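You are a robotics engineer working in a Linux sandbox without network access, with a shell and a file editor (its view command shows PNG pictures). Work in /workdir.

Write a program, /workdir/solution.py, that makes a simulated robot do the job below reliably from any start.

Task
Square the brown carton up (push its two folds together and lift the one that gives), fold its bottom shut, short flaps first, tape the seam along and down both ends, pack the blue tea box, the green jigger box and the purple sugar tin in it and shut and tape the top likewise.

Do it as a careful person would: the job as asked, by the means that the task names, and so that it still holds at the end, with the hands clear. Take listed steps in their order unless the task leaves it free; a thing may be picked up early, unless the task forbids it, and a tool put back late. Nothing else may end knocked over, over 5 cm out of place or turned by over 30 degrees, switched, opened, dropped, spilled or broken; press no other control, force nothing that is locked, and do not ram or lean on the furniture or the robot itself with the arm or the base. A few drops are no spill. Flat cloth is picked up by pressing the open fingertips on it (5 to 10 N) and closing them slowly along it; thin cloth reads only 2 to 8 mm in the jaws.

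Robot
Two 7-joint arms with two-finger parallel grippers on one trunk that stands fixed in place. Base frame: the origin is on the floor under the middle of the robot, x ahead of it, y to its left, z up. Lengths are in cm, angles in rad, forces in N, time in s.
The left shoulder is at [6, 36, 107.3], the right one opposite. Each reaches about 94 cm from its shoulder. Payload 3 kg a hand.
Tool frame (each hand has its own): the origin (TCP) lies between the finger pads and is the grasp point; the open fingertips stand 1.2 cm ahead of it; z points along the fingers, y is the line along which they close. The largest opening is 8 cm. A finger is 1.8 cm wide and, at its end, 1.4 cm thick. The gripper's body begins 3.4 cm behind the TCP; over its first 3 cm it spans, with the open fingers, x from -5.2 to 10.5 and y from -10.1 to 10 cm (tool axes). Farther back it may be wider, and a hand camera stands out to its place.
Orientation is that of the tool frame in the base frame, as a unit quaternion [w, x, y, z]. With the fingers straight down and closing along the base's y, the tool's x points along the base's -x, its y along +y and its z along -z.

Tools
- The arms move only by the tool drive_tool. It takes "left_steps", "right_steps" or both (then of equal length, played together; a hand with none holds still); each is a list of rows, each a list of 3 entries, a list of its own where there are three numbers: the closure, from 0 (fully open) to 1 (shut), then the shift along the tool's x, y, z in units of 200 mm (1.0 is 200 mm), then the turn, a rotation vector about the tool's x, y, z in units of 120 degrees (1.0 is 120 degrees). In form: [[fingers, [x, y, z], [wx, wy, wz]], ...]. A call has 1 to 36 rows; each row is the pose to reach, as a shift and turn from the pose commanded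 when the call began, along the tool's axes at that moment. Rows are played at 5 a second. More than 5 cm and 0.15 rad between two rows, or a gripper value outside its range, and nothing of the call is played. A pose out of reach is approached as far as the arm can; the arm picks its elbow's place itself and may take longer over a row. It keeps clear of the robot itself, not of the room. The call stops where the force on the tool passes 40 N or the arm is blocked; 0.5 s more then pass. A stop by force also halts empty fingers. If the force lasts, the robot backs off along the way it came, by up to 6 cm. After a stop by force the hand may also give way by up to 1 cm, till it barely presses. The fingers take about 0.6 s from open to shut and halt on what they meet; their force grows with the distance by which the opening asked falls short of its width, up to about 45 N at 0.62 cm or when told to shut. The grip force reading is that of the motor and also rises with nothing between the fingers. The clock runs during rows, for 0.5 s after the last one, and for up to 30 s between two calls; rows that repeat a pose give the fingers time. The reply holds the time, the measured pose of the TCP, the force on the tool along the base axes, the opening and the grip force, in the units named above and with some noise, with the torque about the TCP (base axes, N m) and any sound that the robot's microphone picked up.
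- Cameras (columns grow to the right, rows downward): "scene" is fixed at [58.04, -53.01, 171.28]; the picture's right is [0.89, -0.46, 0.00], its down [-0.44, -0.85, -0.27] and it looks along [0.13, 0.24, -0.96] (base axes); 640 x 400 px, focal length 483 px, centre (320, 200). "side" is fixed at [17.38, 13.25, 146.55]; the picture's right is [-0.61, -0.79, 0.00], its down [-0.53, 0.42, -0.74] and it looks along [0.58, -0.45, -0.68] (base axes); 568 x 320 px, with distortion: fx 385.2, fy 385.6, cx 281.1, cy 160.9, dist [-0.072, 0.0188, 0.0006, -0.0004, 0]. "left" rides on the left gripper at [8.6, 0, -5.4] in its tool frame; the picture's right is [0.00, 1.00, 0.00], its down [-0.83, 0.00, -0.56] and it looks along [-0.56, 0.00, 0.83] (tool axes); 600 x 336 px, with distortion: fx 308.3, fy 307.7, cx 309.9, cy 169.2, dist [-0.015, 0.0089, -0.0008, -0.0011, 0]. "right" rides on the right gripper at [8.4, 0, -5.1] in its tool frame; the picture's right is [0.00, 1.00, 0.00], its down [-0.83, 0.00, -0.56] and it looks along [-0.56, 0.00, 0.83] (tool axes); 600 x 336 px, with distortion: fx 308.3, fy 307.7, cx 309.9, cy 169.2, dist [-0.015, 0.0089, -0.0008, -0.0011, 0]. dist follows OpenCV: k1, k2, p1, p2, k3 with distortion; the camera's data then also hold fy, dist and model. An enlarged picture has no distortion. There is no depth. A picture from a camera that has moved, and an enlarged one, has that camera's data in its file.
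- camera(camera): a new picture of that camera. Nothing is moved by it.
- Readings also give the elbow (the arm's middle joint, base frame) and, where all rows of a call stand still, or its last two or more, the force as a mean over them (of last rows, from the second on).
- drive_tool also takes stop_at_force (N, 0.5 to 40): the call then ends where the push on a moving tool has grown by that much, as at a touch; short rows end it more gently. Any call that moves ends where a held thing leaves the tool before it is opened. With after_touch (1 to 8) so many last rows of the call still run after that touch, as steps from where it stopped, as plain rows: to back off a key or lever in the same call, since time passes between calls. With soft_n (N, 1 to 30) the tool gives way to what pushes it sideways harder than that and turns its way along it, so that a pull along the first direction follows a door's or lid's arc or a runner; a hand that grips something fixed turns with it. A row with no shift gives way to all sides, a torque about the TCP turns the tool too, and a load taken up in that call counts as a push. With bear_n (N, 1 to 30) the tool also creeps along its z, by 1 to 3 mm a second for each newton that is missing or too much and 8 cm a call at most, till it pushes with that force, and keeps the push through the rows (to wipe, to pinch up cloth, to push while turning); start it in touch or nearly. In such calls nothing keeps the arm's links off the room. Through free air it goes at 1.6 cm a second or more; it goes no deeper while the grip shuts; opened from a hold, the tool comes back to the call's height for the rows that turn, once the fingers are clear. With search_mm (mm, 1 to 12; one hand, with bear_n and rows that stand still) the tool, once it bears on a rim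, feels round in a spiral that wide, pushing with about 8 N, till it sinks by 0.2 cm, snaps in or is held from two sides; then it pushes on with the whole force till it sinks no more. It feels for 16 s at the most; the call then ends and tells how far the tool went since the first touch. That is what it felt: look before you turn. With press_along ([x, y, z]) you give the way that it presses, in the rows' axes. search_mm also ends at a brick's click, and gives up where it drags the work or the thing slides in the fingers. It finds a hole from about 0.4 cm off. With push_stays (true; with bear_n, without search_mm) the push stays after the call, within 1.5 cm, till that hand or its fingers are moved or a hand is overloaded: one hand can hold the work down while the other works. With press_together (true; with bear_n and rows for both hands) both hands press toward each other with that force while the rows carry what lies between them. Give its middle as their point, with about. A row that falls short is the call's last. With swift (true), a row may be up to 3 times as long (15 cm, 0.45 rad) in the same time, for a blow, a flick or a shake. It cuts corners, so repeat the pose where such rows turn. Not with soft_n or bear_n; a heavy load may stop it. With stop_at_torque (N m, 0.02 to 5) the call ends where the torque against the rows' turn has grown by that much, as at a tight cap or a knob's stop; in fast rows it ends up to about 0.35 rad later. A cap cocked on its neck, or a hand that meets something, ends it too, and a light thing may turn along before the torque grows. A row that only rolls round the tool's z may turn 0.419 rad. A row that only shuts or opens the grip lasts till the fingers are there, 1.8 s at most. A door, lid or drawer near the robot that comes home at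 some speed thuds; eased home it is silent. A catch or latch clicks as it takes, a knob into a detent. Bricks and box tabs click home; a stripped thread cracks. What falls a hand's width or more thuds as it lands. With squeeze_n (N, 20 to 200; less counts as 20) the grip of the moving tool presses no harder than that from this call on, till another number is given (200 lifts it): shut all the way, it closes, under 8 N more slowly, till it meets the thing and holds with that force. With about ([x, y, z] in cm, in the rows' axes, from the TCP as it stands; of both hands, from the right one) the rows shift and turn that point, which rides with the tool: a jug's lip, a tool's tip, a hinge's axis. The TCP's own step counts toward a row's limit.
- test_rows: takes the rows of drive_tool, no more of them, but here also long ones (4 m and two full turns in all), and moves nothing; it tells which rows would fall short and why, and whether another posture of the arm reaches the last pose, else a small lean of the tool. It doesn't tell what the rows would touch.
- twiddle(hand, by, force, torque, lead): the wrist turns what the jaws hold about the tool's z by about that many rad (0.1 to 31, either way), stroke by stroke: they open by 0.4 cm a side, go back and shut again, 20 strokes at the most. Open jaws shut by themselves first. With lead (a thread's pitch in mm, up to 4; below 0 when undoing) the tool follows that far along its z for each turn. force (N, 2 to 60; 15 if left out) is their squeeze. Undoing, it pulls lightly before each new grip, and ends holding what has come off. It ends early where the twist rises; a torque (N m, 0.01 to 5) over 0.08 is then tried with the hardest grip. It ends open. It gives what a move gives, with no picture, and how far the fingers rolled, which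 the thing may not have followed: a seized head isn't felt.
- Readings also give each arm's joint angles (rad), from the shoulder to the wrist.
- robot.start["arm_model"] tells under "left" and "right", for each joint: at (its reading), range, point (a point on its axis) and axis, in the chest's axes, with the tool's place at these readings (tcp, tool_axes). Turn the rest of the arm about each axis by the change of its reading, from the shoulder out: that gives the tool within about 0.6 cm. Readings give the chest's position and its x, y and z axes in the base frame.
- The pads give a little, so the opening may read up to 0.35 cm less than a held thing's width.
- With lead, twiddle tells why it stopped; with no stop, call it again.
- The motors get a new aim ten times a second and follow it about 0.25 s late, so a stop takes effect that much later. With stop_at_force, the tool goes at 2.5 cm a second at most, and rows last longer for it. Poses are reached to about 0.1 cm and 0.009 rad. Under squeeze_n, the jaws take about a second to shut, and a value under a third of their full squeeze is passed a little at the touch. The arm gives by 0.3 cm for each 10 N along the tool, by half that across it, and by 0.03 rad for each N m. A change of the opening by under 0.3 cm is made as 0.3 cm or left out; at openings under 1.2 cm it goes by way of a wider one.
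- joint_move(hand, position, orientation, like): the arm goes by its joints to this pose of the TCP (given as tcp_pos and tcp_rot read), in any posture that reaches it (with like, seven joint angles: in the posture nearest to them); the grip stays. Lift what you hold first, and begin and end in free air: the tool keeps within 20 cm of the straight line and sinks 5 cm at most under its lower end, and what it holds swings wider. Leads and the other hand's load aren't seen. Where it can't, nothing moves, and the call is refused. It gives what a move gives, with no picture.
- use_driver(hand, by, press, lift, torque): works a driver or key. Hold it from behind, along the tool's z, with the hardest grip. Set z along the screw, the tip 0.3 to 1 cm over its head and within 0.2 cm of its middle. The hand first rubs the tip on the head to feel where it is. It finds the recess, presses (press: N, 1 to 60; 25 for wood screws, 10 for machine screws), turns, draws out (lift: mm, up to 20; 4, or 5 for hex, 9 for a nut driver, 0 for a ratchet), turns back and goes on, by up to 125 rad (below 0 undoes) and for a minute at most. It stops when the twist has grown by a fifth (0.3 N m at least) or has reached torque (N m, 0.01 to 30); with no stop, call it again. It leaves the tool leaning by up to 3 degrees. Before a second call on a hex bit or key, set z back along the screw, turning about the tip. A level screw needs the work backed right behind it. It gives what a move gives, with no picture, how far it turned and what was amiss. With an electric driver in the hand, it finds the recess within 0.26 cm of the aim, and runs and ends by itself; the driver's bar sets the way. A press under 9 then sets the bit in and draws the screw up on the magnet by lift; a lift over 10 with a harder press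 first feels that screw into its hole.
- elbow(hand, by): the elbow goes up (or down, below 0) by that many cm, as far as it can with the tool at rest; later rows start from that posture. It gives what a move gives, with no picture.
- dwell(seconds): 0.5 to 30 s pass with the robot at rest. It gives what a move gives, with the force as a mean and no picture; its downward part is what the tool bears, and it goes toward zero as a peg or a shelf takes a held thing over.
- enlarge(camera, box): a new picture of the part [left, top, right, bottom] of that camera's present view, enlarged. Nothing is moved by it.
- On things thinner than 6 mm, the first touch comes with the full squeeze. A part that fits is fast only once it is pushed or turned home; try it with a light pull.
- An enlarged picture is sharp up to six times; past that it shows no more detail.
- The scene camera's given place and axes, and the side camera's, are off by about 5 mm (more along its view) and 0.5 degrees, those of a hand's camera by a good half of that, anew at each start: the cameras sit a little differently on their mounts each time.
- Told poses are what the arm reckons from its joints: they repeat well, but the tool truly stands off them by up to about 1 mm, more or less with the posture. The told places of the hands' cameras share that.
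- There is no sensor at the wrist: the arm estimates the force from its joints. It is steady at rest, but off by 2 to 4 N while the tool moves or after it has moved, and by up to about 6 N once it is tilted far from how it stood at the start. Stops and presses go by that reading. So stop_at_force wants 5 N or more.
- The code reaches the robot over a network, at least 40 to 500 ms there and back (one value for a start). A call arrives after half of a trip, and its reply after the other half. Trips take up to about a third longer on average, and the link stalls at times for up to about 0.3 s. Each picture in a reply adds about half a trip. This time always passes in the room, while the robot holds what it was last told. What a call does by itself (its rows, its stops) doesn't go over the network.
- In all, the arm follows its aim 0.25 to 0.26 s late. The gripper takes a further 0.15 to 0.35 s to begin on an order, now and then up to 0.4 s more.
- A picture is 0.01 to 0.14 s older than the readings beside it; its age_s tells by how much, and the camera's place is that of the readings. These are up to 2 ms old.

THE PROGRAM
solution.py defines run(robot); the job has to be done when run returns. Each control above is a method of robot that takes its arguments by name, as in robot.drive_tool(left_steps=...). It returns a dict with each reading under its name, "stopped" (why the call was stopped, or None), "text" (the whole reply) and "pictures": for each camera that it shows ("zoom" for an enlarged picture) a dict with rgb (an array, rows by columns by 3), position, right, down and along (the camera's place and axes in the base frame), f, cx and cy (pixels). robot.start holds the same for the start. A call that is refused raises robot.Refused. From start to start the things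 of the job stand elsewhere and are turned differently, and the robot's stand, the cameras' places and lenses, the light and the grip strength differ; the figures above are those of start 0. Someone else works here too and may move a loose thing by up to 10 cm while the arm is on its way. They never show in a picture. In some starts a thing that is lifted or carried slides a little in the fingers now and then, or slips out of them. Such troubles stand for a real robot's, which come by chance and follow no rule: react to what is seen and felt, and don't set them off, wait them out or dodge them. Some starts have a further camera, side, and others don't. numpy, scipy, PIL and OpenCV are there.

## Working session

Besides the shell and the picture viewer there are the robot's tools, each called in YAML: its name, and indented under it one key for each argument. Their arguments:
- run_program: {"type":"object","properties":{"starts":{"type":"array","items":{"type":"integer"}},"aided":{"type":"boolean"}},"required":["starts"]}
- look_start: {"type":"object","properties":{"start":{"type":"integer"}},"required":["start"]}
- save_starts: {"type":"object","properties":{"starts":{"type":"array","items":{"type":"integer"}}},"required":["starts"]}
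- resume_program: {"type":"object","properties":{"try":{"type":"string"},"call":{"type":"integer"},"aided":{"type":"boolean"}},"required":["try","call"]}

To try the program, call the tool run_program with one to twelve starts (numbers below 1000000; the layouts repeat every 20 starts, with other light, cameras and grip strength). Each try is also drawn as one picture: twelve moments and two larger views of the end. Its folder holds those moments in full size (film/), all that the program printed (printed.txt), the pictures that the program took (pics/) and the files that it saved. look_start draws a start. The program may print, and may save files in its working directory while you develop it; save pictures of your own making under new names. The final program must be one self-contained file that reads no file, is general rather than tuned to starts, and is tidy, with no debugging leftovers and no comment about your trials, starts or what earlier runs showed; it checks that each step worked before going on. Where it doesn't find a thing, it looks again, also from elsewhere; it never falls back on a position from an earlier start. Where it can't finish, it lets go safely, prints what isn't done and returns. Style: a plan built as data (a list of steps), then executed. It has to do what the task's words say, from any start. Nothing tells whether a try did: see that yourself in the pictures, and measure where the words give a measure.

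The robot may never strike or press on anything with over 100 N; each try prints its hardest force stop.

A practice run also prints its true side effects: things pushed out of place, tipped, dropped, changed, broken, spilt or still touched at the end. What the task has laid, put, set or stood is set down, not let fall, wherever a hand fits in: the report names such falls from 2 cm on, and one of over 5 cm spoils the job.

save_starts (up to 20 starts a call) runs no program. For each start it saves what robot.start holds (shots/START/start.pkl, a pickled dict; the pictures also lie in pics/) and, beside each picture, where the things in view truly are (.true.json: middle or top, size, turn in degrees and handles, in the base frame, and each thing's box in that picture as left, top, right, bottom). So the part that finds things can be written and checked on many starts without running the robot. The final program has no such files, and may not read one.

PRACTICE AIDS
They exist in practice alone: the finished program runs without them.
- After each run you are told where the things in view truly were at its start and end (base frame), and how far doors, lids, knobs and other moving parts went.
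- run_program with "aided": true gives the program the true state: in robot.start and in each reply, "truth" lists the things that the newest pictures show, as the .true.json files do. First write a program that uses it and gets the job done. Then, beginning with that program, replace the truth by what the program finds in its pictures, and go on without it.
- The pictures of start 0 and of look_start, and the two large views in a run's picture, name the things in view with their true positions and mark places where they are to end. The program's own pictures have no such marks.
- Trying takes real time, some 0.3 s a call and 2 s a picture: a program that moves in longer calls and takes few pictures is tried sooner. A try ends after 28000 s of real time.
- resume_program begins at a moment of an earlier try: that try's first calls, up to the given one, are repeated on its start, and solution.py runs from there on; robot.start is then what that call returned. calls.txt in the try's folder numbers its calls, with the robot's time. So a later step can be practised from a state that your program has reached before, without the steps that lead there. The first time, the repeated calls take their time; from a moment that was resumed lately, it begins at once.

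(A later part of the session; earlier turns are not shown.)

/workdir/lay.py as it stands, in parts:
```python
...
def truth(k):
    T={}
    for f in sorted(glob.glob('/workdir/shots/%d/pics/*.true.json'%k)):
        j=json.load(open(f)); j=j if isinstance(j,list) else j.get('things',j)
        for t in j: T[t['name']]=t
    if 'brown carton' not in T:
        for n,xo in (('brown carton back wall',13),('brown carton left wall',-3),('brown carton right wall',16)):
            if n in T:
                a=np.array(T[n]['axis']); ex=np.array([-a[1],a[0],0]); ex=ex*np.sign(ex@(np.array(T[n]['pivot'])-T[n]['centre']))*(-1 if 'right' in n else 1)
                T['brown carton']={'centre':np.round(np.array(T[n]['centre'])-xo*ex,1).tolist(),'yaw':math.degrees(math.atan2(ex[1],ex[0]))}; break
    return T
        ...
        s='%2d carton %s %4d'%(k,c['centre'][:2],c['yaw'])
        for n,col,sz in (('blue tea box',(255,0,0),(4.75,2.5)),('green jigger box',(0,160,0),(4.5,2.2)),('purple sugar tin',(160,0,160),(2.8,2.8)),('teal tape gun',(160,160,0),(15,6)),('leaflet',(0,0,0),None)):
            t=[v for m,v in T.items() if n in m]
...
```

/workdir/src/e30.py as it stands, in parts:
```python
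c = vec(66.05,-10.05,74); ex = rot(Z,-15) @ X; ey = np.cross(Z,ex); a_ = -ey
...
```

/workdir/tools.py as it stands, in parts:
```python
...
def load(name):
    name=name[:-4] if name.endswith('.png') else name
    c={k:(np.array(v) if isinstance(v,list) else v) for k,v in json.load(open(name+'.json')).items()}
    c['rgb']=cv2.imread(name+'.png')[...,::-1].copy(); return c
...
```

```bash
cd /workdir
mkdir -p prog; cat > prog/a_geom.py <<'E'
"""Squares a flat carton up, shuts and tapes its bottom, packs three things and shuts and tapes its top."""
import itertools
import math

import cv2
import numpy as np
from scipy.optimize import least_squares
from scipy.spatial.transform import Rotation

# ---------------------------------------------------------------- geometry (cm, degrees, N)

X, Y, Z = np.eye(3)
TABLE = 74.0
HANDS = ('left', 'right')
SIDE = {'left': -1, 'right': 1}


def vec(*parts):
    return np.array(parts, float)


def unit(v):
    return np.asarray(v, float) / np.linalg.norm(v)


def sind(angle):
    return math.sin(math.radians(angle))


def cosd(angle):
    return math.cos(math.radians(angle))


def wrap(angle, period=360):
    return (angle + period / 2) % period - period / 2


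def heading(yaw):
    return vec(cosd(yaw), sind(yaw), 0)


def bearing(v):
    return math.degrees(math.atan2(v[1], v[0]))


def spin(rotvec):
    return cv2.Rodrigues(np.asarray(rotvec, float))[0]


def rotvec_of(R):
    return Rotation.from_matrix(R).as_rotvec()


def rot(axis, angle):
    return spin(unit(axis) * math.radians(angle))


def frame(z, x):
    """The tool's axes, fingers along z and the camera's side toward x."""
    z = unit(z)
    x = unit(x - z * (x @ z))
    return np.column_stack([x, np.cross(z, x), z])


def upright(yaw, pitch=0.0, roll=0.0):
    """Fingers down and the camera toward yaw; pitch swings the fingers toward the camera's side, roll across."""
    return frame(-Z, heading(yaw)) @ rot(Y, pitch) @ rot(X, roll)


def facing(side, across, slope, camera, roll=0.0):
    """One of two hands that point at each other along `across`, sloping down; camera 1 is above, -1 below."""
    up = rot(across, -roll) @ Z
    inward = -side * across
    return frame(inward * cosd(slope) - up * sind(slope), camera * (up * cosd(slope) + inward * sind(slope)))


class Place:
    """A position and a turn on the table."""

    def __init__(self, x, y, yaw):
        self.c, self.yaw = vec(x, y, TABLE), yaw
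        self.ex, self.ey = heading(yaw), heading(yaw + 90)

    def at(self, x=0.0, y=0.0, z=0.0):
        return self.c + x * self.ex + y * self.ey + z * Z

    def shifted(self, x=0.0, y=0.0, turn=0.0):
        return Place(*self.at(x, y)[:2], self.yaw + turn)

    def toward(self, other, share):
        return Place(*(self.c + (other.c - self.c) * share)[:2], self.yaw + wrap(other.yaw - self.yaw) * share)

    def distance(self, other):
        return float(np.linalg.norm(self.c - other.c))

    def near(self, other, cm, degrees, period=360):
        return self.distance(other) <= cm and abs(wrap(self.yaw - other.yaw, period)) <= degrees

    def __repr__(self):
        return '(%.2f, %.2f, %.1f deg)' % (self.c[0], self.c[1], self.yaw)


# The fingers: the tips stand ahead of the TCP, and have this half width and this thickness.
TIP, TIP_HALF, TIP_THICK = 1.24, 0.9, 1.4

# The carton: half its outer length and width, the board, and its shut end's height above the table.
HALF_LENGTH, HALF_WIDTH, BOARD = 9.85, 6.85, 0.35
LONG_PANEL, SHORT_PANEL = 19.0, 13.0
BOTTOM_UP, TOP_UP = 16.88, 10.5
# Each pair of flaps: the hinges' distance from the middle, their depth under the shut end, the flaps' length.
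FLAPS = {'short': (9.67, 0.58, 5.9), 'long': (6.67, 0.18, 6.6)}

# The things to pack: length, width and height.
BLUE, GREEN, TIN = 'blue tea box', 'green jigger box', 'purple sugar tin'
SIZES = {BLUE: (9.5, 5.0, 4.2), GREEN: (9.0, 4.4, 4.2), TIN: (5.6, 5.6, 4.0)}

# The tape gun as it lies, x from the handle toward the roller: where it is held, and the roller's axis.
GUN_GRASP, GUN_ROLLER = vec(-5.0, -1.75, 2.9), vec(14.15, -4.9, 2.9)
ROLLER_RADIUS, HANDLE_WIDTH = 1.35, 2.2


class Trouble(Exception):
    """A step did not go as it should."""


def need(condition, complaint):
    if not condition:
        raise Trouble(complaint)

E
cat > prog/b_rig.py <<'E'

# ---------------------------------------------------------------- the arms

class Arm:
    """The joint model of one arm."""

    def __init__(self, model, chest):
        self.zero = np.array(model['at'])
        self.low, self.high = np.array(model['range']).T
        self.points = np.array(model['point']) + chest
        self.axes = np.array([unit(axis) for axis in model['axis']])
        self.tcp = np.array(model['tcp']) + chest
        self.R = Rotation.from_matrix(np.array(model['tool_axes']).T).as_matrix()
        self.shoulder = self.points[1]
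        wrist = self.R.T @ (self.points[5] - self.tcp)
        self.wrist_back, self.wrist_aside = -wrist[2], math.hypot(*wrist[:2])

    def forward(self, q):
        R, t = np.eye(3), np.zeros(3)
        points, axes = np.empty((7, 3)), np.empty((7, 3))
        for i in range(7):
            points[i], axes[i] = R @ self.points[i] + t, R @ self.axes[i]
            R = R @ spin(self.axes[i] * (q[i] - self.zero[i]))
            t = points[i] - R @ self.points[i]
        return R @ self.tcp + t, R @ self.R, points, axes

    def solve(self, p, R, q, margin=0.1):
        """Joint angles near q that bring the tool to this pose, and by how much they miss it."""
        low, high = self.low + margin, self.high - margin
        for _ in range(25):
            now, turned, points, axes = self.forward(q)
            error = np.r_[(p - now) / 30, rotvec_of(R @ turned.T)]
            if np.linalg.norm(error) < 1e-3:
                break
            J = np.vstack([np.cross(axes, now - points).T / 30, axes.T])
            for _ in range(2):
                step = J.T @ np.linalg.solve(J @ J.T + 2e-3 * np.eye(6), error)
                J = J * ~(((q <= low) & (step < 0)) | ((q >= high) & (step > 0)))
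            q = np.clip(q + step * min(1.0, 0.4 / (np.abs(step).max() + 1e-9)), low, high)
        return q, 30 * np.linalg.norm(error)

    def miss(self, poses, q):
        """The worst miss along a row of poses."""
        worst = 0.0
        for p, R in poses:
            q, miss = self.solve(p, R, q)
            worst = max(worst, miss)
        return worst

    def spare(self, p, R):
        """How much reach is left at this pose."""
        d = R.T @ (self.shoulder - p)
        return 71.6 - math.hypot(d[2] + self.wrist_back, math.hypot(*d[:2]) - self.wrist_aside)


class Rig:
    """Both arms, moved through way points in the base frame."""

    REST = {'left': vec(46, 30, 106), 'right': vec(44, -46, 106)}

    def __init__(self, robot):
        self.robot, self.reply = robot, robot.start
        chest = np.array(robot.start['chest position'])
        self.arm = {h: Arm(robot.start['arm_model'][h], chest) for h in HANDS}
        self.aim = {h: self.pose(h) for h in HANDS}
        self.closure = {h: 1 - self.width(h) / 8 for h in HANDS}
        self.sounds = []

    def pose(self, hand):
        w, x, y, z = self.reply[hand + '_tcp_rot']
        return np.array(self.reply[hand + '_tcp_pos'], float), Rotation.from_quat([x, y, z, w]).as_matrix()

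    def force(self, hand):
        return np.array(self.reply[hand + '_force'], float)

    def torque(self, hand):
        return np.array(self.reply[hand + '_torque'], float)

    def width(self, hand):
        return self.reply[hand + '_width']

    def joints(self, hand):
        return np.array(self.reply[hand + '_joint angles'], float)

    def note(self, reply):
        self.reply = reply
        if reply.get('heard'):
            self.sounds.append(str(reply['heard']))

    def heard(self, sound):
        return any(sound in s for s in self.sounds)

    def rows(self, paths, step, turn):
        """Cuts way points (position, axes, closure; None keeps the last) into rows that all hands play together."""
        last = {h: (*self.aim[h], self.closure[h]) for h in paths}
        rows = {h: [] for h in paths}
        for points in zip(*paths.values()):
            goal = {h: tuple(old if new is None else new for old, new in zip(last[h], (*point, None, None)))
                    for h, point in zip(paths, points)}
            moves = {h: (goal[h][0] - last[h][0], rotvec_of(last[h][1].T @ goal[h][1])) for h in paths}
            count = max(max(1, math.ceil(np.linalg.norm(d) / step), math.ceil(np.linalg.norm(w) / turn))
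                        for d, w in moves.values())
            for h, (d, w) in moves.items():
                rows[h] += [(last[h][0] + d * k / count, last[h][1] @ spin(w * k / count), goal[h][2])
                            for k in range(1, count + 1)]
            last = goal
        return rows

    def play(self, paths, step=4.0, turn=0.13, **options):
        """Plays the paths. False if a touch that was asked for ended them; any other stop is trouble."""
        rows = self.rows(paths, step, turn)
        for first in range(0, len(next(iter(rows.values()))), 36):
            part = {h: rows[h][first:first + 36] for h in rows}
            steps = {}
            for h in part:
                p0, R0 = self.aim[h]
                steps[h + '_steps'] = [[float(np.clip(closure, 0, 1)), (R0.T @ (p - p0) / 20).tolist(),
                                        (rotvec_of(R0.T @ R) / math.radians(120)).tolist()]
                                       for p, R, closure in part[h]]
            self.note(self.robot.drive_tool(**steps, **options))
            stopped, short = self.reply['stopped'], False
            for h in part:
                p, R, self.closure[h] = part[h][-1]
                now = self.pose(h)
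                off = np.linalg.norm(now[0] - p) > 2.2 or np.linalg.norm(rotvec_of(now[1].T @ R)) > 0.12
                self.aim[h] = now if stopped or off else (p, R)
                short |= off
            if stopped:
                need('stop_at_force' in options, 'a move was stopped: %s' % stopped)
                return False
            need(not short, 'an arm fell short of its aim')
        return True

    def go(self, hand, p=None, R=None, closure=None, **options):
        return self.play({hand: [(p, R, closure)]}, **options)

    def shift(self, hand, by, **options):
        return self.go(hand, self.aim[hand][0] + by, **options)

    def both(self, pose, stations, **options):
        """Plays pose(side, *station) on both hands."""
        return self.play({h: [pose(SIDE[h], *np.atleast_1d(s)) for s in stations] for h in HANDS}, **options)

    def jaws(self, hand, closure, rows=3, **options):
        self.play({hand: [(None, None, closure)] * rows}, **options)

    def wait(self, seconds):
        self.note(self.robot.dwell(seconds=seconds))

    def route(self, hand, p, R, count=12):
        """A straight way to a pose, the wrist turning whichever way its joints allow, and its worst miss."""
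        p0, R0 = self.aim[hand]
        axis = np.cross(R0[:, 2], R[:, 2])
        swing = axis / (np.linalg.norm(axis) + 1e-9) * math.acos(np.clip(R0[:, 2] @ R[:, 2], -1, 1))
        twist = bearing((spin(swing) @ R0).T @ R[:, 0])
        ways = []
        for angle in (twist, twist - math.copysign(360, twist)):
            poses = [(p0 + (p - p0) * k, spin(swing * k) @ R0 @ rot(Z, angle * k))
                     for k in np.linspace(0, 1, count + 1)[1:]]
            ways.append((self.arm[hand].miss(poses, self.joints(hand)), poses))
            if ways[-1][0] < 0.5:
                break
        return min(ways, key=lambda way: way[0])

    def travel(self, goals, closure=None, **options):
        """Takes each hand straight through free air to its pose."""
        self.play({h: [(*pose, closure) for pose in self.route(h, *goals[h])[1]] for h in goals}, **options)

    def rise(self, hands, height):
        """Lifts the hands straight up to this height above the table, drawing in where the reach runs out."""
        paths = {}
        for h in hands:
            p, R = self.aim[h]
            p = vec(p[0], p[1], max(p[2], TABLE + height))
            while self.arm[h].spare(p, R) < 0.3:
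                p = p + unit((self.arm[h].shoulder - p) * (1, 1, 0)) * 0.5
            paths[h] = [(p,)]
        self.play(paths)

    def rest(self, hands=HANDS, closure=None):
        """Takes the hands up and out of the way, fingers down."""
        self.rise(hands, 27)
        self.travel({h: (self.REST[h], upright(180)) for h in hands}, closure)

    def bear(self, hands, free, wanted, give=0.04):
        """Sinks or lifts hands that touch something till each presses down with about the wanted force."""
        for _ in range(4):
            lack = {h: wanted - (self.force(h)[2] - free[h]) for h in hands}
            if all(abs(n) < 0.3 * wanted for n in lack.values()):
                return
            self.play({h: [(self.aim[h][0] - Z * np.clip(lack[h] * give, -0.4, 0.4),)] for h in hands}, step=0.2)
        need(all(self.force(h)[2] - free[h] > 0.4 * wanted for h in hands), 'nothing is there to press on')

E
cat > prog/c_aided.py <<'E'

class Sight:
    def __init__(self, rig):
        self.rig = rig
    def truth(self, *cams):
        T = {}
        for cam in cams:
            try: T.update({t['name']: t for t in self.rig.robot.camera(camera=cam)['truth']})
            except self.rig.robot.Refused: pass
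        return T
    def find(self, name, cams=('scene', 'left', 'right', 'side')):
        for cam in cams:
            T = self.truth(cam)
            if name in T: return T
        raise Trouble('no ' + name)
    def item(self, name, hand=None):
        t = self.find(name, ((hand,) if hand else ()) + ('scene', 'left', 'right', 'side'))[name]
        return Place(*t['centre'][:2], t['yaw'])
    def gun(self):
        t = self.find('teal tape gun', ('right', 'scene', 'side'))['teal tape gun']
        return Place(*t['centre'][:2], t['yaw'])
    def flat(self):
        t = self.find('brown carton')['brown carton']
        return Place(*t['centre'][:2], t['yaw'])
    def tube(self, near): return self.flat()
    def standing(self, near, *a, **k):
        T = self.truth('scene')
        if 'brown carton' not in T: T.update(self.truth('right', 'left', 'side'))
        t = T['brown carton']; p = Place(*t['centre'][:2], t['yaw']); p = p.shifted(0, 6.67 if t['centre'][2] > 83 else -6.67)
        print('   carton', p, 'tilt', t['tilt'], ' '.join('%s=%.0f' % (''.join(w[0] for w in n[13:].split()), t['now']) for n, t in sorted(T.items()) if 'now' in t))
        return Place(*p.c[:2], near.yaw + wrap(p.yaw - near.yaw, 180))

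E
python3 -c "
import pickle,numpy as np
S=pickle.load(open('shots/4/start.pkl','rb'))
for h in ('left','right'):
    m=S['arm_model'][h]; print(np.round(m['point'],1).tolist(), m['tcp'], m['range'])
"
```

```text
[[6.0, 36.0, 0.0], [6.0, 36.0, 0.0], [4.7, 36.5, 31.6], [12.2, 33.0, 31.9], [43.6, 18.2, 13.7], [43.6, 18.2, 13.7], [51.6, 14.4, 3.0]] [51.6, 14.43, -7.03] [[-2.86234, 2.86234], [-1.72788, 1.72788], [-2.86234, 2.86234], [0.10472, 3.03687], [-2.86234, 2.86234], [-0.57596, 3.12414], [-3.64774, 2.07694]]
[[6.0, -36.0, 0.0], [6.0, -36.0, 0.0], [4.3, -36.0, 31.6], [12.6, -35.9, 32.0], [50.1, -35.5, 20.3], [50.1, -35.5, 20.3], [58.9, -35.4, 9.6]] [58.87, -35.43, -0.4] [[-2.86234, 2.86234], [-1.72788, 1.72788], [-2.86234, 2.86234], [0.10472, 3.03687], [-2.86234, 2.86234], [-0.57596, 3.12414], [-3.64774, 2.07694]]
```

```bash
cd /workdir && ls && ls prog src && cat prog/a_geom.py && cat prog/b_rig.py && cat prog/c_aided.py
```

```text
gam.py
lay.py
mk
mont.py
pics
prog
runs
shots
solution.py
src
start0
tools.py
v
prog:
a_geom.py
b_rig.py
c_aided.py

src:
base0.py
dbg.py
e1.py
e10.py
e11.py
e12.py
e13.py
e14.py
e15.py
e16.py
e17.py
e18.py
e19.py
e2.py
e20.py
e21.py
e22.py
e23.py
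e24.py
e25.py
e26.py
e27.py
e28.py
e29.py
e3.py
e30.py
e4.py
e5.py
e6.py
e7.py
e8.py
e9.py
gun0.py
kin0.py
ops0.py
"""Squares a flat carton up, shuts and tapes its bottom, packs three things and shuts and tapes its top."""
import itertools
import math

import cv2
import numpy as np
from scipy.optimize import least_squares
from scipy.spatial.transform import Rotation

# ---------------------------------------------------------------- geometry (cm, degrees, N)

X, Y, Z = np.eye(3)
TABLE = 74.0
HANDS = ('left', 'right')
SIDE = {'left': -1, 'right': 1}


def vec(*parts):
    return np.array(parts, float)


def unit(v):
    return np.asarray(v, float) / np.linalg.norm(v)


def sind(angle):
    return math.sin(math.radians(angle))


def cosd(angle):
    return math.cos(math.radians(angle))


def wrap(angle, period=360):
    return (angle + period / 2) % period - period / 2


def heading(yaw):
    return vec(cosd(yaw), sind(yaw), 0)


def bearing(v):
    return math.degrees(math.atan2(v[1], v[0]))


def spin(rotvec):
    return cv2.Rodrigues(np.asarray(rotvec, float))[0]


def rotvec_of(R):
    return Rotation.from_matrix(R).as_rotvec()


def rot(axis, angle):
    return spin(unit(axis) * math.radians(angle))


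def frame(z, x):
    """The tool's axes, fingers along z and the camera's side toward x."""
    z = unit(z)
    x = unit(x - z * (x @ z))
    return np.column_stack([x, np.cross(z, x), z])


def upright(yaw, pitch=0.0, roll=0.0):
    """Fingers down and the camera toward yaw; pitch swings the fingers toward the camera's side, roll across."""
    return frame(-Z, heading(yaw)) @ rot(Y, pitch) @ rot(X, roll)


def facing(side, across, slope, camera, roll=0.0):
    """One of two hands that point at each other along `across`, sloping down; camera 1 is above, -1 below."""
    up = rot(across, -roll) @ Z
    inward = -side * across
    return frame(inward * cosd(slope) - up * sind(slope), camera * (up * cosd(slope) + inward * sind(slope)))


class Place:
    """A position and a turn on the table."""

    def __init__(self, x, y, yaw):
        self.c, self.yaw = vec(x, y, TABLE), yaw
        self.ex, self.ey = heading(yaw), heading(yaw + 90)

    def at(self, x=0.0, y=0.0, z=0.0):
        return self.c + x * self.ex + y * self.ey + z * Z

    def shifted(self, x=0.0, y=0.0, turn=0.0):
        return Place(*self.at(x, y)[:2], self.yaw + turn)

    def toward(self, other, share):
        return Place(*(self.c + (other.c - self.c) * share)[:2], self.yaw + wrap(other.yaw - self.yaw) * share)

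    def distance(self, other):
        return float(np.linalg.norm(self.c - other.c))

    def near(self, other, cm, degrees, period=360):
        return self.distance(other) <= cm and abs(wrap(self.yaw - other.yaw, period)) <= degrees

    def __repr__(self):
        return '(%.2f, %.2f, %.1f deg)' % (self.c[0], self.c[1], self.yaw)


# The fingers: the tips stand ahead of the TCP, and have this half width and this thickness.
TIP, TIP_HALF, TIP_THICK = 1.24, 0.9, 1.4

# The carton: half its outer length and width, the board, and its shut end's height above the table.
HALF_LENGTH, HALF_WIDTH, BOARD = 9.85, 6.85, 0.35
LONG_PANEL, SHORT_PANEL = 19.0, 13.0
BOTTOM_UP, TOP_UP = 16.88, 10.5
# Each pair of flaps: the hinges' distance from the middle, their depth under the shut end, the flaps' length.
FLAPS = {'short': (9.67, 0.58, 5.9), 'long': (6.67, 0.18, 6.6)}

# The things to pack: length, width and height.
BLUE, GREEN, TIN = 'blue tea box', 'green jigger box', 'purple sugar tin'
SIZES = {BLUE: (9.5, 5.0, 4.2), GREEN: (9.0, 4.4, 4.2), TIN: (5.6, 5.6, 4.0)}

# The tape gun as it lies, x from the handle toward the roller: where it is held, and the roller's axis.
GUN_GRASP, GUN_ROLLER = vec(-5.0, -1.75, 2.9), vec(14.15, -4.9, 2.9)
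ROLLER_RADIUS, HANDLE_WIDTH = 1.35, 2.2


class Trouble(Exception):
    """A step did not go as it should."""


def need(condition, complaint):
    if not condition:
        raise Trouble(complaint)


# ---------------------------------------------------------------- the arms

class Arm:
    """The joint model of one arm."""

    def __init__(self, model, chest):
        self.zero = np.array(model['at'])
        self.low, self.high = np.array(model['range']).T
        self.points = np.array(model['point']) + chest
        self.axes = np.array([unit(axis) for axis in model['axis']])
        self.tcp = np.array(model['tcp']) + chest
        self.R = Rotation.from_matrix(np.array(model['tool_axes']).T).as_matrix()
        self.shoulder = self.points[1]
        wrist = self.R.T @ (self.points[5] - self.tcp)
        self.wrist_back, self.wrist_aside = -wrist[2], math.hypot(*wrist[:2])

    def forward(self, q):
        R, t = np.eye(3), np.zeros(3)
        points, axes = np.empty((7, 3)), np.empty((7, 3))
        for i in range(7):
            points[i], axes[i] = R @ self.points[i] + t, R @ self.axes[i]
            R = R @ spin(self.axes[i] * (q[i] - self.zero[i]))
            t = points[i] - R @ self.points[i]
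        return R @ self.tcp + t, R @ self.R, points, axes

    def solve(self, p, R, q, margin=0.1):
        """Joint angles near q that bring the tool to this pose, and by how much they miss it."""
        low, high = self.low + margin, self.high - margin
        for _ in range(25):
            now, turned, points, axes = self.forward(q)
            error = np.r_[(p - now) / 30, rotvec_of(R @ turned.T)]
            if np.linalg.norm(error) < 1e-3:
                break
            J = np.vstack([np.cross(axes, now - points).T / 30, axes.T])
            for _ in range(2):
                step = J.T @ np.linalg.solve(J @ J.T + 2e-3 * np.eye(6), error)
                J = J * ~(((q <= low) & (step < 0)) | ((q >= high) & (step > 0)))
            q = np.clip(q + step * min(1.0, 0.4 / (np.abs(step).max() + 1e-9)), low, high)
        return q, 30 * np.linalg.norm(error)

    def miss(self, poses, q):
        """The worst miss along a row of poses."""
        worst = 0.0
        for p, R in poses:
            q, miss = self.solve(p, R, q)
            worst = max(worst, miss)
        return worst

    def spare(self, p, R):
        """How much reach is left at this pose."""
        d = R.T @ (self.shoulder - p)
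        return 71.6 - math.hypot(d[2] + self.wrist_back, math.hypot(*d[:2]) - self.wrist_aside)


class Rig:
    """Both arms, moved through way points in the base frame."""

    REST = {'left': vec(46, 30, 106), 'right': vec(44, -46, 106)}

    def __init__(self, robot):
        self.robot, self.reply = robot, robot.start
        chest = np.array(robot.start['chest position'])
        self.arm = {h: Arm(robot.start['arm_model'][h], chest) for h in HANDS}
        self.aim = {h: self.pose(h) for h in HANDS}
        self.closure = {h: 1 - self.width(h) / 8 for h in HANDS}
        self.sounds = []

    def pose(self, hand):
        w, x, y, z = self.reply[hand + '_tcp_rot']
        return np.array(self.reply[hand + '_tcp_pos'], float), Rotation.from_quat([x, y, z, w]).as_matrix()

    def force(self, hand):
        return np.array(self.reply[hand + '_force'], float)

    def torque(self, hand):
        return np.array(self.reply[hand + '_torque'], float)

    def width(self, hand):
        return self.reply[hand + '_width']

    def joints(self, hand):
        return np.array(self.reply[hand + '_joint angles'], float)

    def note(self, reply):
        self.reply = reply
        if reply.get('heard'):
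            self.sounds.append(str(reply['heard']))

    def heard(self, sound):
        return any(sound in s for s in self.sounds)

    def rows(self, paths, step, turn):
        """Cuts way points (position, axes, closure; None keeps the last) into rows that all hands play together."""
        last = {h: (*self.aim[h], self.closure[h]) for h in paths}
        rows = {h: [] for h in paths}
        for points in zip(*paths.values()):
            goal = {h: tuple(old if new is None else new for old, new in zip(last[h], (*point, None, None)))
                    for h, point in zip(paths, points)}
            moves = {h: (goal[h][0] - last[h][0], rotvec_of(last[h][1].T @ goal[h][1])) for h in paths}
            count = max(max(1, math.ceil(np.linalg.norm(d) / step), math.ceil(np.linalg.norm(w) / turn))
                        for d, w in moves.values())
            for h, (d, w) in moves.items():
                rows[h] += [(last[h][0] + d * k / count, last[h][1] @ spin(w * k / count), goal[h][2])
                            for k in range(1, count + 1)]
            last = goal
        return rows

    def play(self, paths, step=4.0, turn=0.13, **options):
        """Plays the paths. False if a touch that was asked for ended them; any other stop is trouble."""
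        rows = self.rows(paths, step, turn)
        for first in range(0, len(next(iter(rows.values()))), 36):
            part = {h: rows[h][first:first + 36] for h in rows}
            steps = {}
            for h in part:
                p0, R0 = self.aim[h]
                steps[h + '_steps'] = [[float(np.clip(closure, 0, 1)), (R0.T @ (p - p0) / 20).tolist(),
                                        (rotvec_of(R0.T @ R) / math.radians(120)).tolist()]
                                       for p, R, closure in part[h]]
            self.note(self.robot.drive_tool(**steps, **options))
            stopped, short = self.reply['stopped'], False
            for h in part:
                p, R, self.closure[h] = part[h][-1]
                now = self.pose(h)
                off = np.linalg.norm(now[0] - p) > 2.2 or np.linalg.norm(rotvec_of(now[1].T @ R)) > 0.12
                self.aim[h] = now if stopped or off else (p, R)
                short |= off
            if stopped:
                need('stop_at_force' in options, 'a move was stopped: %s' % stopped)
                return False
            need(not short, 'an arm fell short of its aim')
        return True

    def go(self, hand, p=None, R=None, closure=None, **options):
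        return self.play({hand: [(p, R, closure)]}, **options)

    def shift(self, hand, by, **options):
        return self.go(hand, self.aim[hand][0] + by, **options)

    def both(self, pose, stations, **options):
        """Plays pose(side, *station) on both hands."""
        return self.play({h: [pose(SIDE[h], *np.atleast_1d(s)) for s in stations] for h in HANDS}, **options)

    def jaws(self, hand, closure, rows=3, **options):
        self.play({hand: [(None, None, closure)] * rows}, **options)

    def wait(self, seconds):
        self.note(self.robot.dwell(seconds=seconds))

    def route(self, hand, p, R, count=12):
        """A straight way to a pose, the wrist turning whichever way its joints allow, and its worst miss."""
        p0, R0 = self.aim[hand]
        axis = np.cross(R0[:, 2], R[:, 2])
        swing = axis / (np.linalg.norm(axis) + 1e-9) * math.acos(np.clip(R0[:, 2] @ R[:, 2], -1, 1))
        twist = bearing((spin(swing) @ R0).T @ R[:, 0])
        ways = []
        for angle in (twist, twist - math.copysign(360, twist)):
            poses = [(p0 + (p - p0) * k, spin(swing * k) @ R0 @ rot(Z, angle * k))
                     for k in np.linspace(0, 1, count + 1)[1:]]
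            ways.append((self.arm[hand].miss(poses, self.joints(hand)), poses))
            if ways[-1][0] < 0.5:
                break
        return min(ways, key=lambda way: way[0])

    def travel(self, goals, closure=None, **options):
        """Takes each hand straight through free air to its pose."""
        self.play({h: [(*pose, closure) for pose in self.route(h, *goals[h])[1]] for h in goals}, **options)

    def rise(self, hands, height):
        """Lifts the hands straight up to this height above the table, drawing in where the reach runs out."""
        paths = {}
        for h in hands:
            p, R = self.aim[h]
            p = vec(p[0], p[1], max(p[2], TABLE + height))
            while self.arm[h].spare(p, R) < 0.3:
                p = p + unit((self.arm[h].shoulder - p) * (1, 1, 0)) * 0.5
            paths[h] = [(p,)]
        self.play(paths)

    def rest(self, hands=HANDS, closure=None):
        """Takes the hands up and out of the way, fingers down."""
        self.rise(hands, 27)
        self.travel({h: (self.REST[h], upright(180)) for h in hands}, closure)

    def bear(self, hands, free, wanted, give=0.04):
        """Sinks or lifts hands that touch something till each presses down with about the wanted force."""
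        for _ in range(4):
            lack = {h: wanted - (self.force(h)[2] - free[h]) for h in hands}
            if all(abs(n) < 0.3 * wanted for n in lack.values()):
                return
            self.play({h: [(self.aim[h][0] - Z * np.clip(lack[h] * give, -0.4, 0.4),)] for h in hands}, step=0.2)
        need(all(self.force(h)[2] - free[h] > 0.4 * wanted for h in hands), 'nothing is there to press on')


class Sight:
    def __init__(self, rig):
        self.rig = rig
    def truth(self, *cams):
        T = {}
        for cam in cams:
            try: T.update({t['name']: t for t in self.rig.robot.camera(camera=cam)['truth']})
            except self.rig.robot.Refused: pass
        return T
    def find(self, name, cams=('scene', 'left', 'right', 'side')):
        for cam in cams:
            T = self.truth(cam)
            if name in T: return T
        raise Trouble('no ' + name)
    def item(self, name, hand=None):
        t = self.find(name, ((hand,) if hand else ()) + ('scene', 'left', 'right', 'side'))[name]
        return Place(*t['centre'][:2], t['yaw'])
    def gun(self):
        t = self.find('teal tape gun', ('right', 'scene', 'side'))['teal tape gun']
        return Place(*t['centre'][:2], t['yaw'])
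    def flat(self):
        t = self.find('brown carton')['brown carton']
        return Place(*t['centre'][:2], t['yaw'])
    def tube(self, near): return self.flat()
    def standing(self, near, *a, **k):
        T = self.truth('scene')
        if 'brown carton' not in T: T.update(self.truth('right', 'left', 'side'))
        t = T['brown carton']; p = Place(*t['centre'][:2], t['yaw']); p = p.shifted(0, 6.67 if t['centre'][2] > 83 else -6.67)
        print('   carton', p, 'tilt', t['tilt'], ' '.join('%s=%.0f' % (''.join(w[0] for w in n[13:].split()), t['now']) for n, t in sorted(T.items()) if 'now' in t))
        return Place(*p.c[:2], near.yaw + wrap(p.yaw - near.yaw, 180))
```

```bash
cd /workdir && cat mk && cat src/base0.py
```

```text
#!/bin/sh
cd /workdir; cat src/base0.py src/kin0.py src/dbg.py src/gun0.py src/ops0.py src/$1.py > solution.py
import math, json, time
import numpy as np
import cv2
from scipy.spatial.transform import Rotation as Rot

def vec(*a): return np.array(a, float)
def unit(v):
    v = np.asarray(v, float); return v / np.linalg.norm(v)
def rot(axis, deg): return Rot.from_rotvec(unit(axis) * math.radians(deg)).as_matrix()
X, Y, Z = np.eye(3)
def frame(z, x=None, y=None):
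    z = unit(z)
    if x is not None:
        x = unit(np.asarray(x, float) - z * np.dot(x, z)); y = np.cross(z, x)
    else:
        y = unit(np.asarray(y, float) - z * np.dot(y, z)); x = np.cross(y, z)
    return np.column_stack([x, y, z])
def qmat(q): return Rot.from_quat([q[1], q[2], q[3], q[0]]).as_matrix()
def matq(R):
    q = Rot.from_matrix(R).as_quat(); return [float(q[3]), float(q[0]), float(q[1]), float(q[2])]
def rv(R): return Rot.from_matrix(R).as_rotvec()
HANDS = ('left', 'right')
DOWN = frame(-Z, x=-X)

class Bot:
    def __init__(s, robot):
        s.r = robot; s.last = robot.start; s.cmd = {}; s.grip = {}
        for h in HANDS:
            s.cmd[h] = s.meas(h); s.grip[h] = 0.0
        s.verbose = True
    def meas(s, h): return np.array(s.last[h + '_tcp_pos'], float), qmat(s.last[h + '_tcp_rot'])
    def force(s, h): return np.array(s.last[h + '_force'], float)
    def width(s, h): return s.last[h + '_width']
    def show(s, tag='', hands=HANDS):
        L = s.last
        print(tag, 't=%.1f' % L['clock'], 'STOP' if L['stopped'] else '', L.get('sound', ''))
        for h in hands:
            print('    ', h[0], L[h + '_tcp_pos'], 'err', np.round(s.meas(h)[0] - s.cmd[h][0], 2), 'F', L[h + '_force'], 'T', L[h + '_torque'], 'w', L[h + '_width'], L[h + '_gripper_force'])
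    def play(s, paths, step=4.0, turn=0.13, **kw):
        """paths: hand -> list of (pos, R, closure) way points, equal in number."""
        n = len(next(iter(paths.values()))); rows = {h: [] for h in paths}
        prev = {h: (s.cmd[h][0], s.cmd[h][1], s.grip[h]) for h in paths}
        for i in range(n):
            k = 1; cur = {}
            for h in paths:
                w = list(paths[h][i]) + [None] * 2
                cur[h] = tuple(prev[h][j] if w[j] is None else w[j] for j in range(3))
                k = max(k, math.ceil(np.linalg.norm(cur[h][0] - prev[h][0]) / step), math.ceil(np.linalg.norm(rv(prev[h][1].T @ cur[h][1])) / turn))
            for h in paths:
                p0, R0, _ = prev[h]; p1, R1, g = cur[h]; w = rv(R0.T @ R1)
                for j in range(1, k + 1):
                    rows[h].append((p0 + (np.asarray(p1, float) - p0) * j / k, R0 @ Rot.from_rotvec(w * j / k).as_matrix(), g))
                prev[h] = cur[h]
        N = len(next(iter(rows.values())))
        for a in range(0, N, 36):
            args = {}
            for h in rows:
                p0, R0 = s.cmd[h]
                args[h + '_steps'] = [[float(g), (R0.T @ (p - p0) / 20).tolist(), (rv(R0.T @ R) / (2 * math.pi / 3)).tolist()] for p, R, g in rows[h][a:a + 36]]
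            s.last = s.r.drive_tool(**args, **kw)
            for h in rows:
                p, R, g = rows[h][a:a + 36][-1]; s.grip[h] = g
                pm, Rm = s.meas(h)
                off = np.linalg.norm(pm - p) > 2.0 or np.linalg.norm(rv(Rm.T @ R)) > 0.1
                if s.last['stopped'] or 'bear_n' in kw or 'soft_n' in kw or off:
                    if off and not s.last['stopped']: print('  OFF', h, np.round(pm - p, 2), np.round(rv(Rm.T @ R), 2), s.last[h+'_joint angles'])
                    s.cmd[h] = (pm, Rm)
                else: s.cmd[h] = (p, R)
                if off and not s.last['stopped'] and not kw: raise RuntimeError('fell short')
            if s.last['stopped']:
                print('  stopped:', s.last['stopped'][:110]); return False
        return True
    def go(s, h, p=None, R=None, g=None, **kw): return s.play({h: [(p, R, g)]}, **kw)
    def by(s, h, d, **kw): return s.go(h, s.cmd[h][0] + np.asarray(d, float), **kw)
    def jaws(s, h, g, n=4, **kw): return s.play({h: [(None, None, g)] * n}, **kw)
    def jmove(s, h, p, R, like=None):
        kw = {} if like is None else {'like': [float(a) for a in like]}
        s.last = s.r.joint_move(hand=h, position=[float(a) for a in p], orientation=matq(R), **kw)
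        s.cmd[h] = s.meas(h)
    def pic(s, cam, name=None, box=None):
        r = s.r.camera(camera=cam) if box is None else s.r.enlarge(camera=cam, box=[int(b) for b in box])
        p = r['pictures'][cam if box is None else 'zoom']
        if name:
            cv2.imwrite(name + '.png', p['rgb'][..., ::-1])
            json.dump({k: np.asarray(v).tolist() for k, v in p.items() if k != 'rgb'}, open(name + '.json', 'w'))
        s.truth = {t['name']: t for t in r.get('truth', [])}
        return p

def project(cam, P):
    d = np.atleast_2d(P) - cam['position']
    z = d @ cam['along']; x = d @ cam['right'] / z; y = d @ cam['down'] / z
    if 'dist' in cam:
        k1, k2, p1, p2, k3 = cam['dist']; r2 = x * x + y * y; f = 1 + r2 * (k1 + r2 * (k2 + r2 * k3))
        x, y = x * f + 2 * p1 * x * y + p2 * (r2 + 2 * x * x), y * f + p1 * (r2 + 2 * y * y) + 2 * p2 * x * y
    return np.column_stack([cam['cx'] + cam['f'] * x, cam['cy'] + cam.get('fy', cam['f']) * y])
def rays(cam, uv):
    uv = np.atleast_2d(np.asarray(uv, float))
    x = (uv[:, 0] - cam['cx']) / cam['f']; y = (uv[:, 1] - cam['cy']) / cam.get('fy', cam['f'])
    if 'dist' in cam:
        x, y = cv2.undistortPoints(np.column_stack([x, y]).reshape(-1, 1, 2), np.eye(3), np.asarray(cam['dist'], float)).reshape(-1, 2).T
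    return x[:, None] * cam['right'] + y[:, None] * cam['down'] + cam['along']
def on_plane(cam, uv, z):
    d = rays(cam, uv); return cam['position'] + d * ((z - cam['position'][2]) / d[:, 2])[:, None]
CAM_P = vec(8.5, 0, -5.3); CAM_A = vec(-0.5625, 0, 0.8268)
def look_pose(target, dist, R):
    """TCP position that puts the target on the hand camera's axis."""
    return np.asarray(target, float) - R @ (CAM_P + dist * CAM_A)
```

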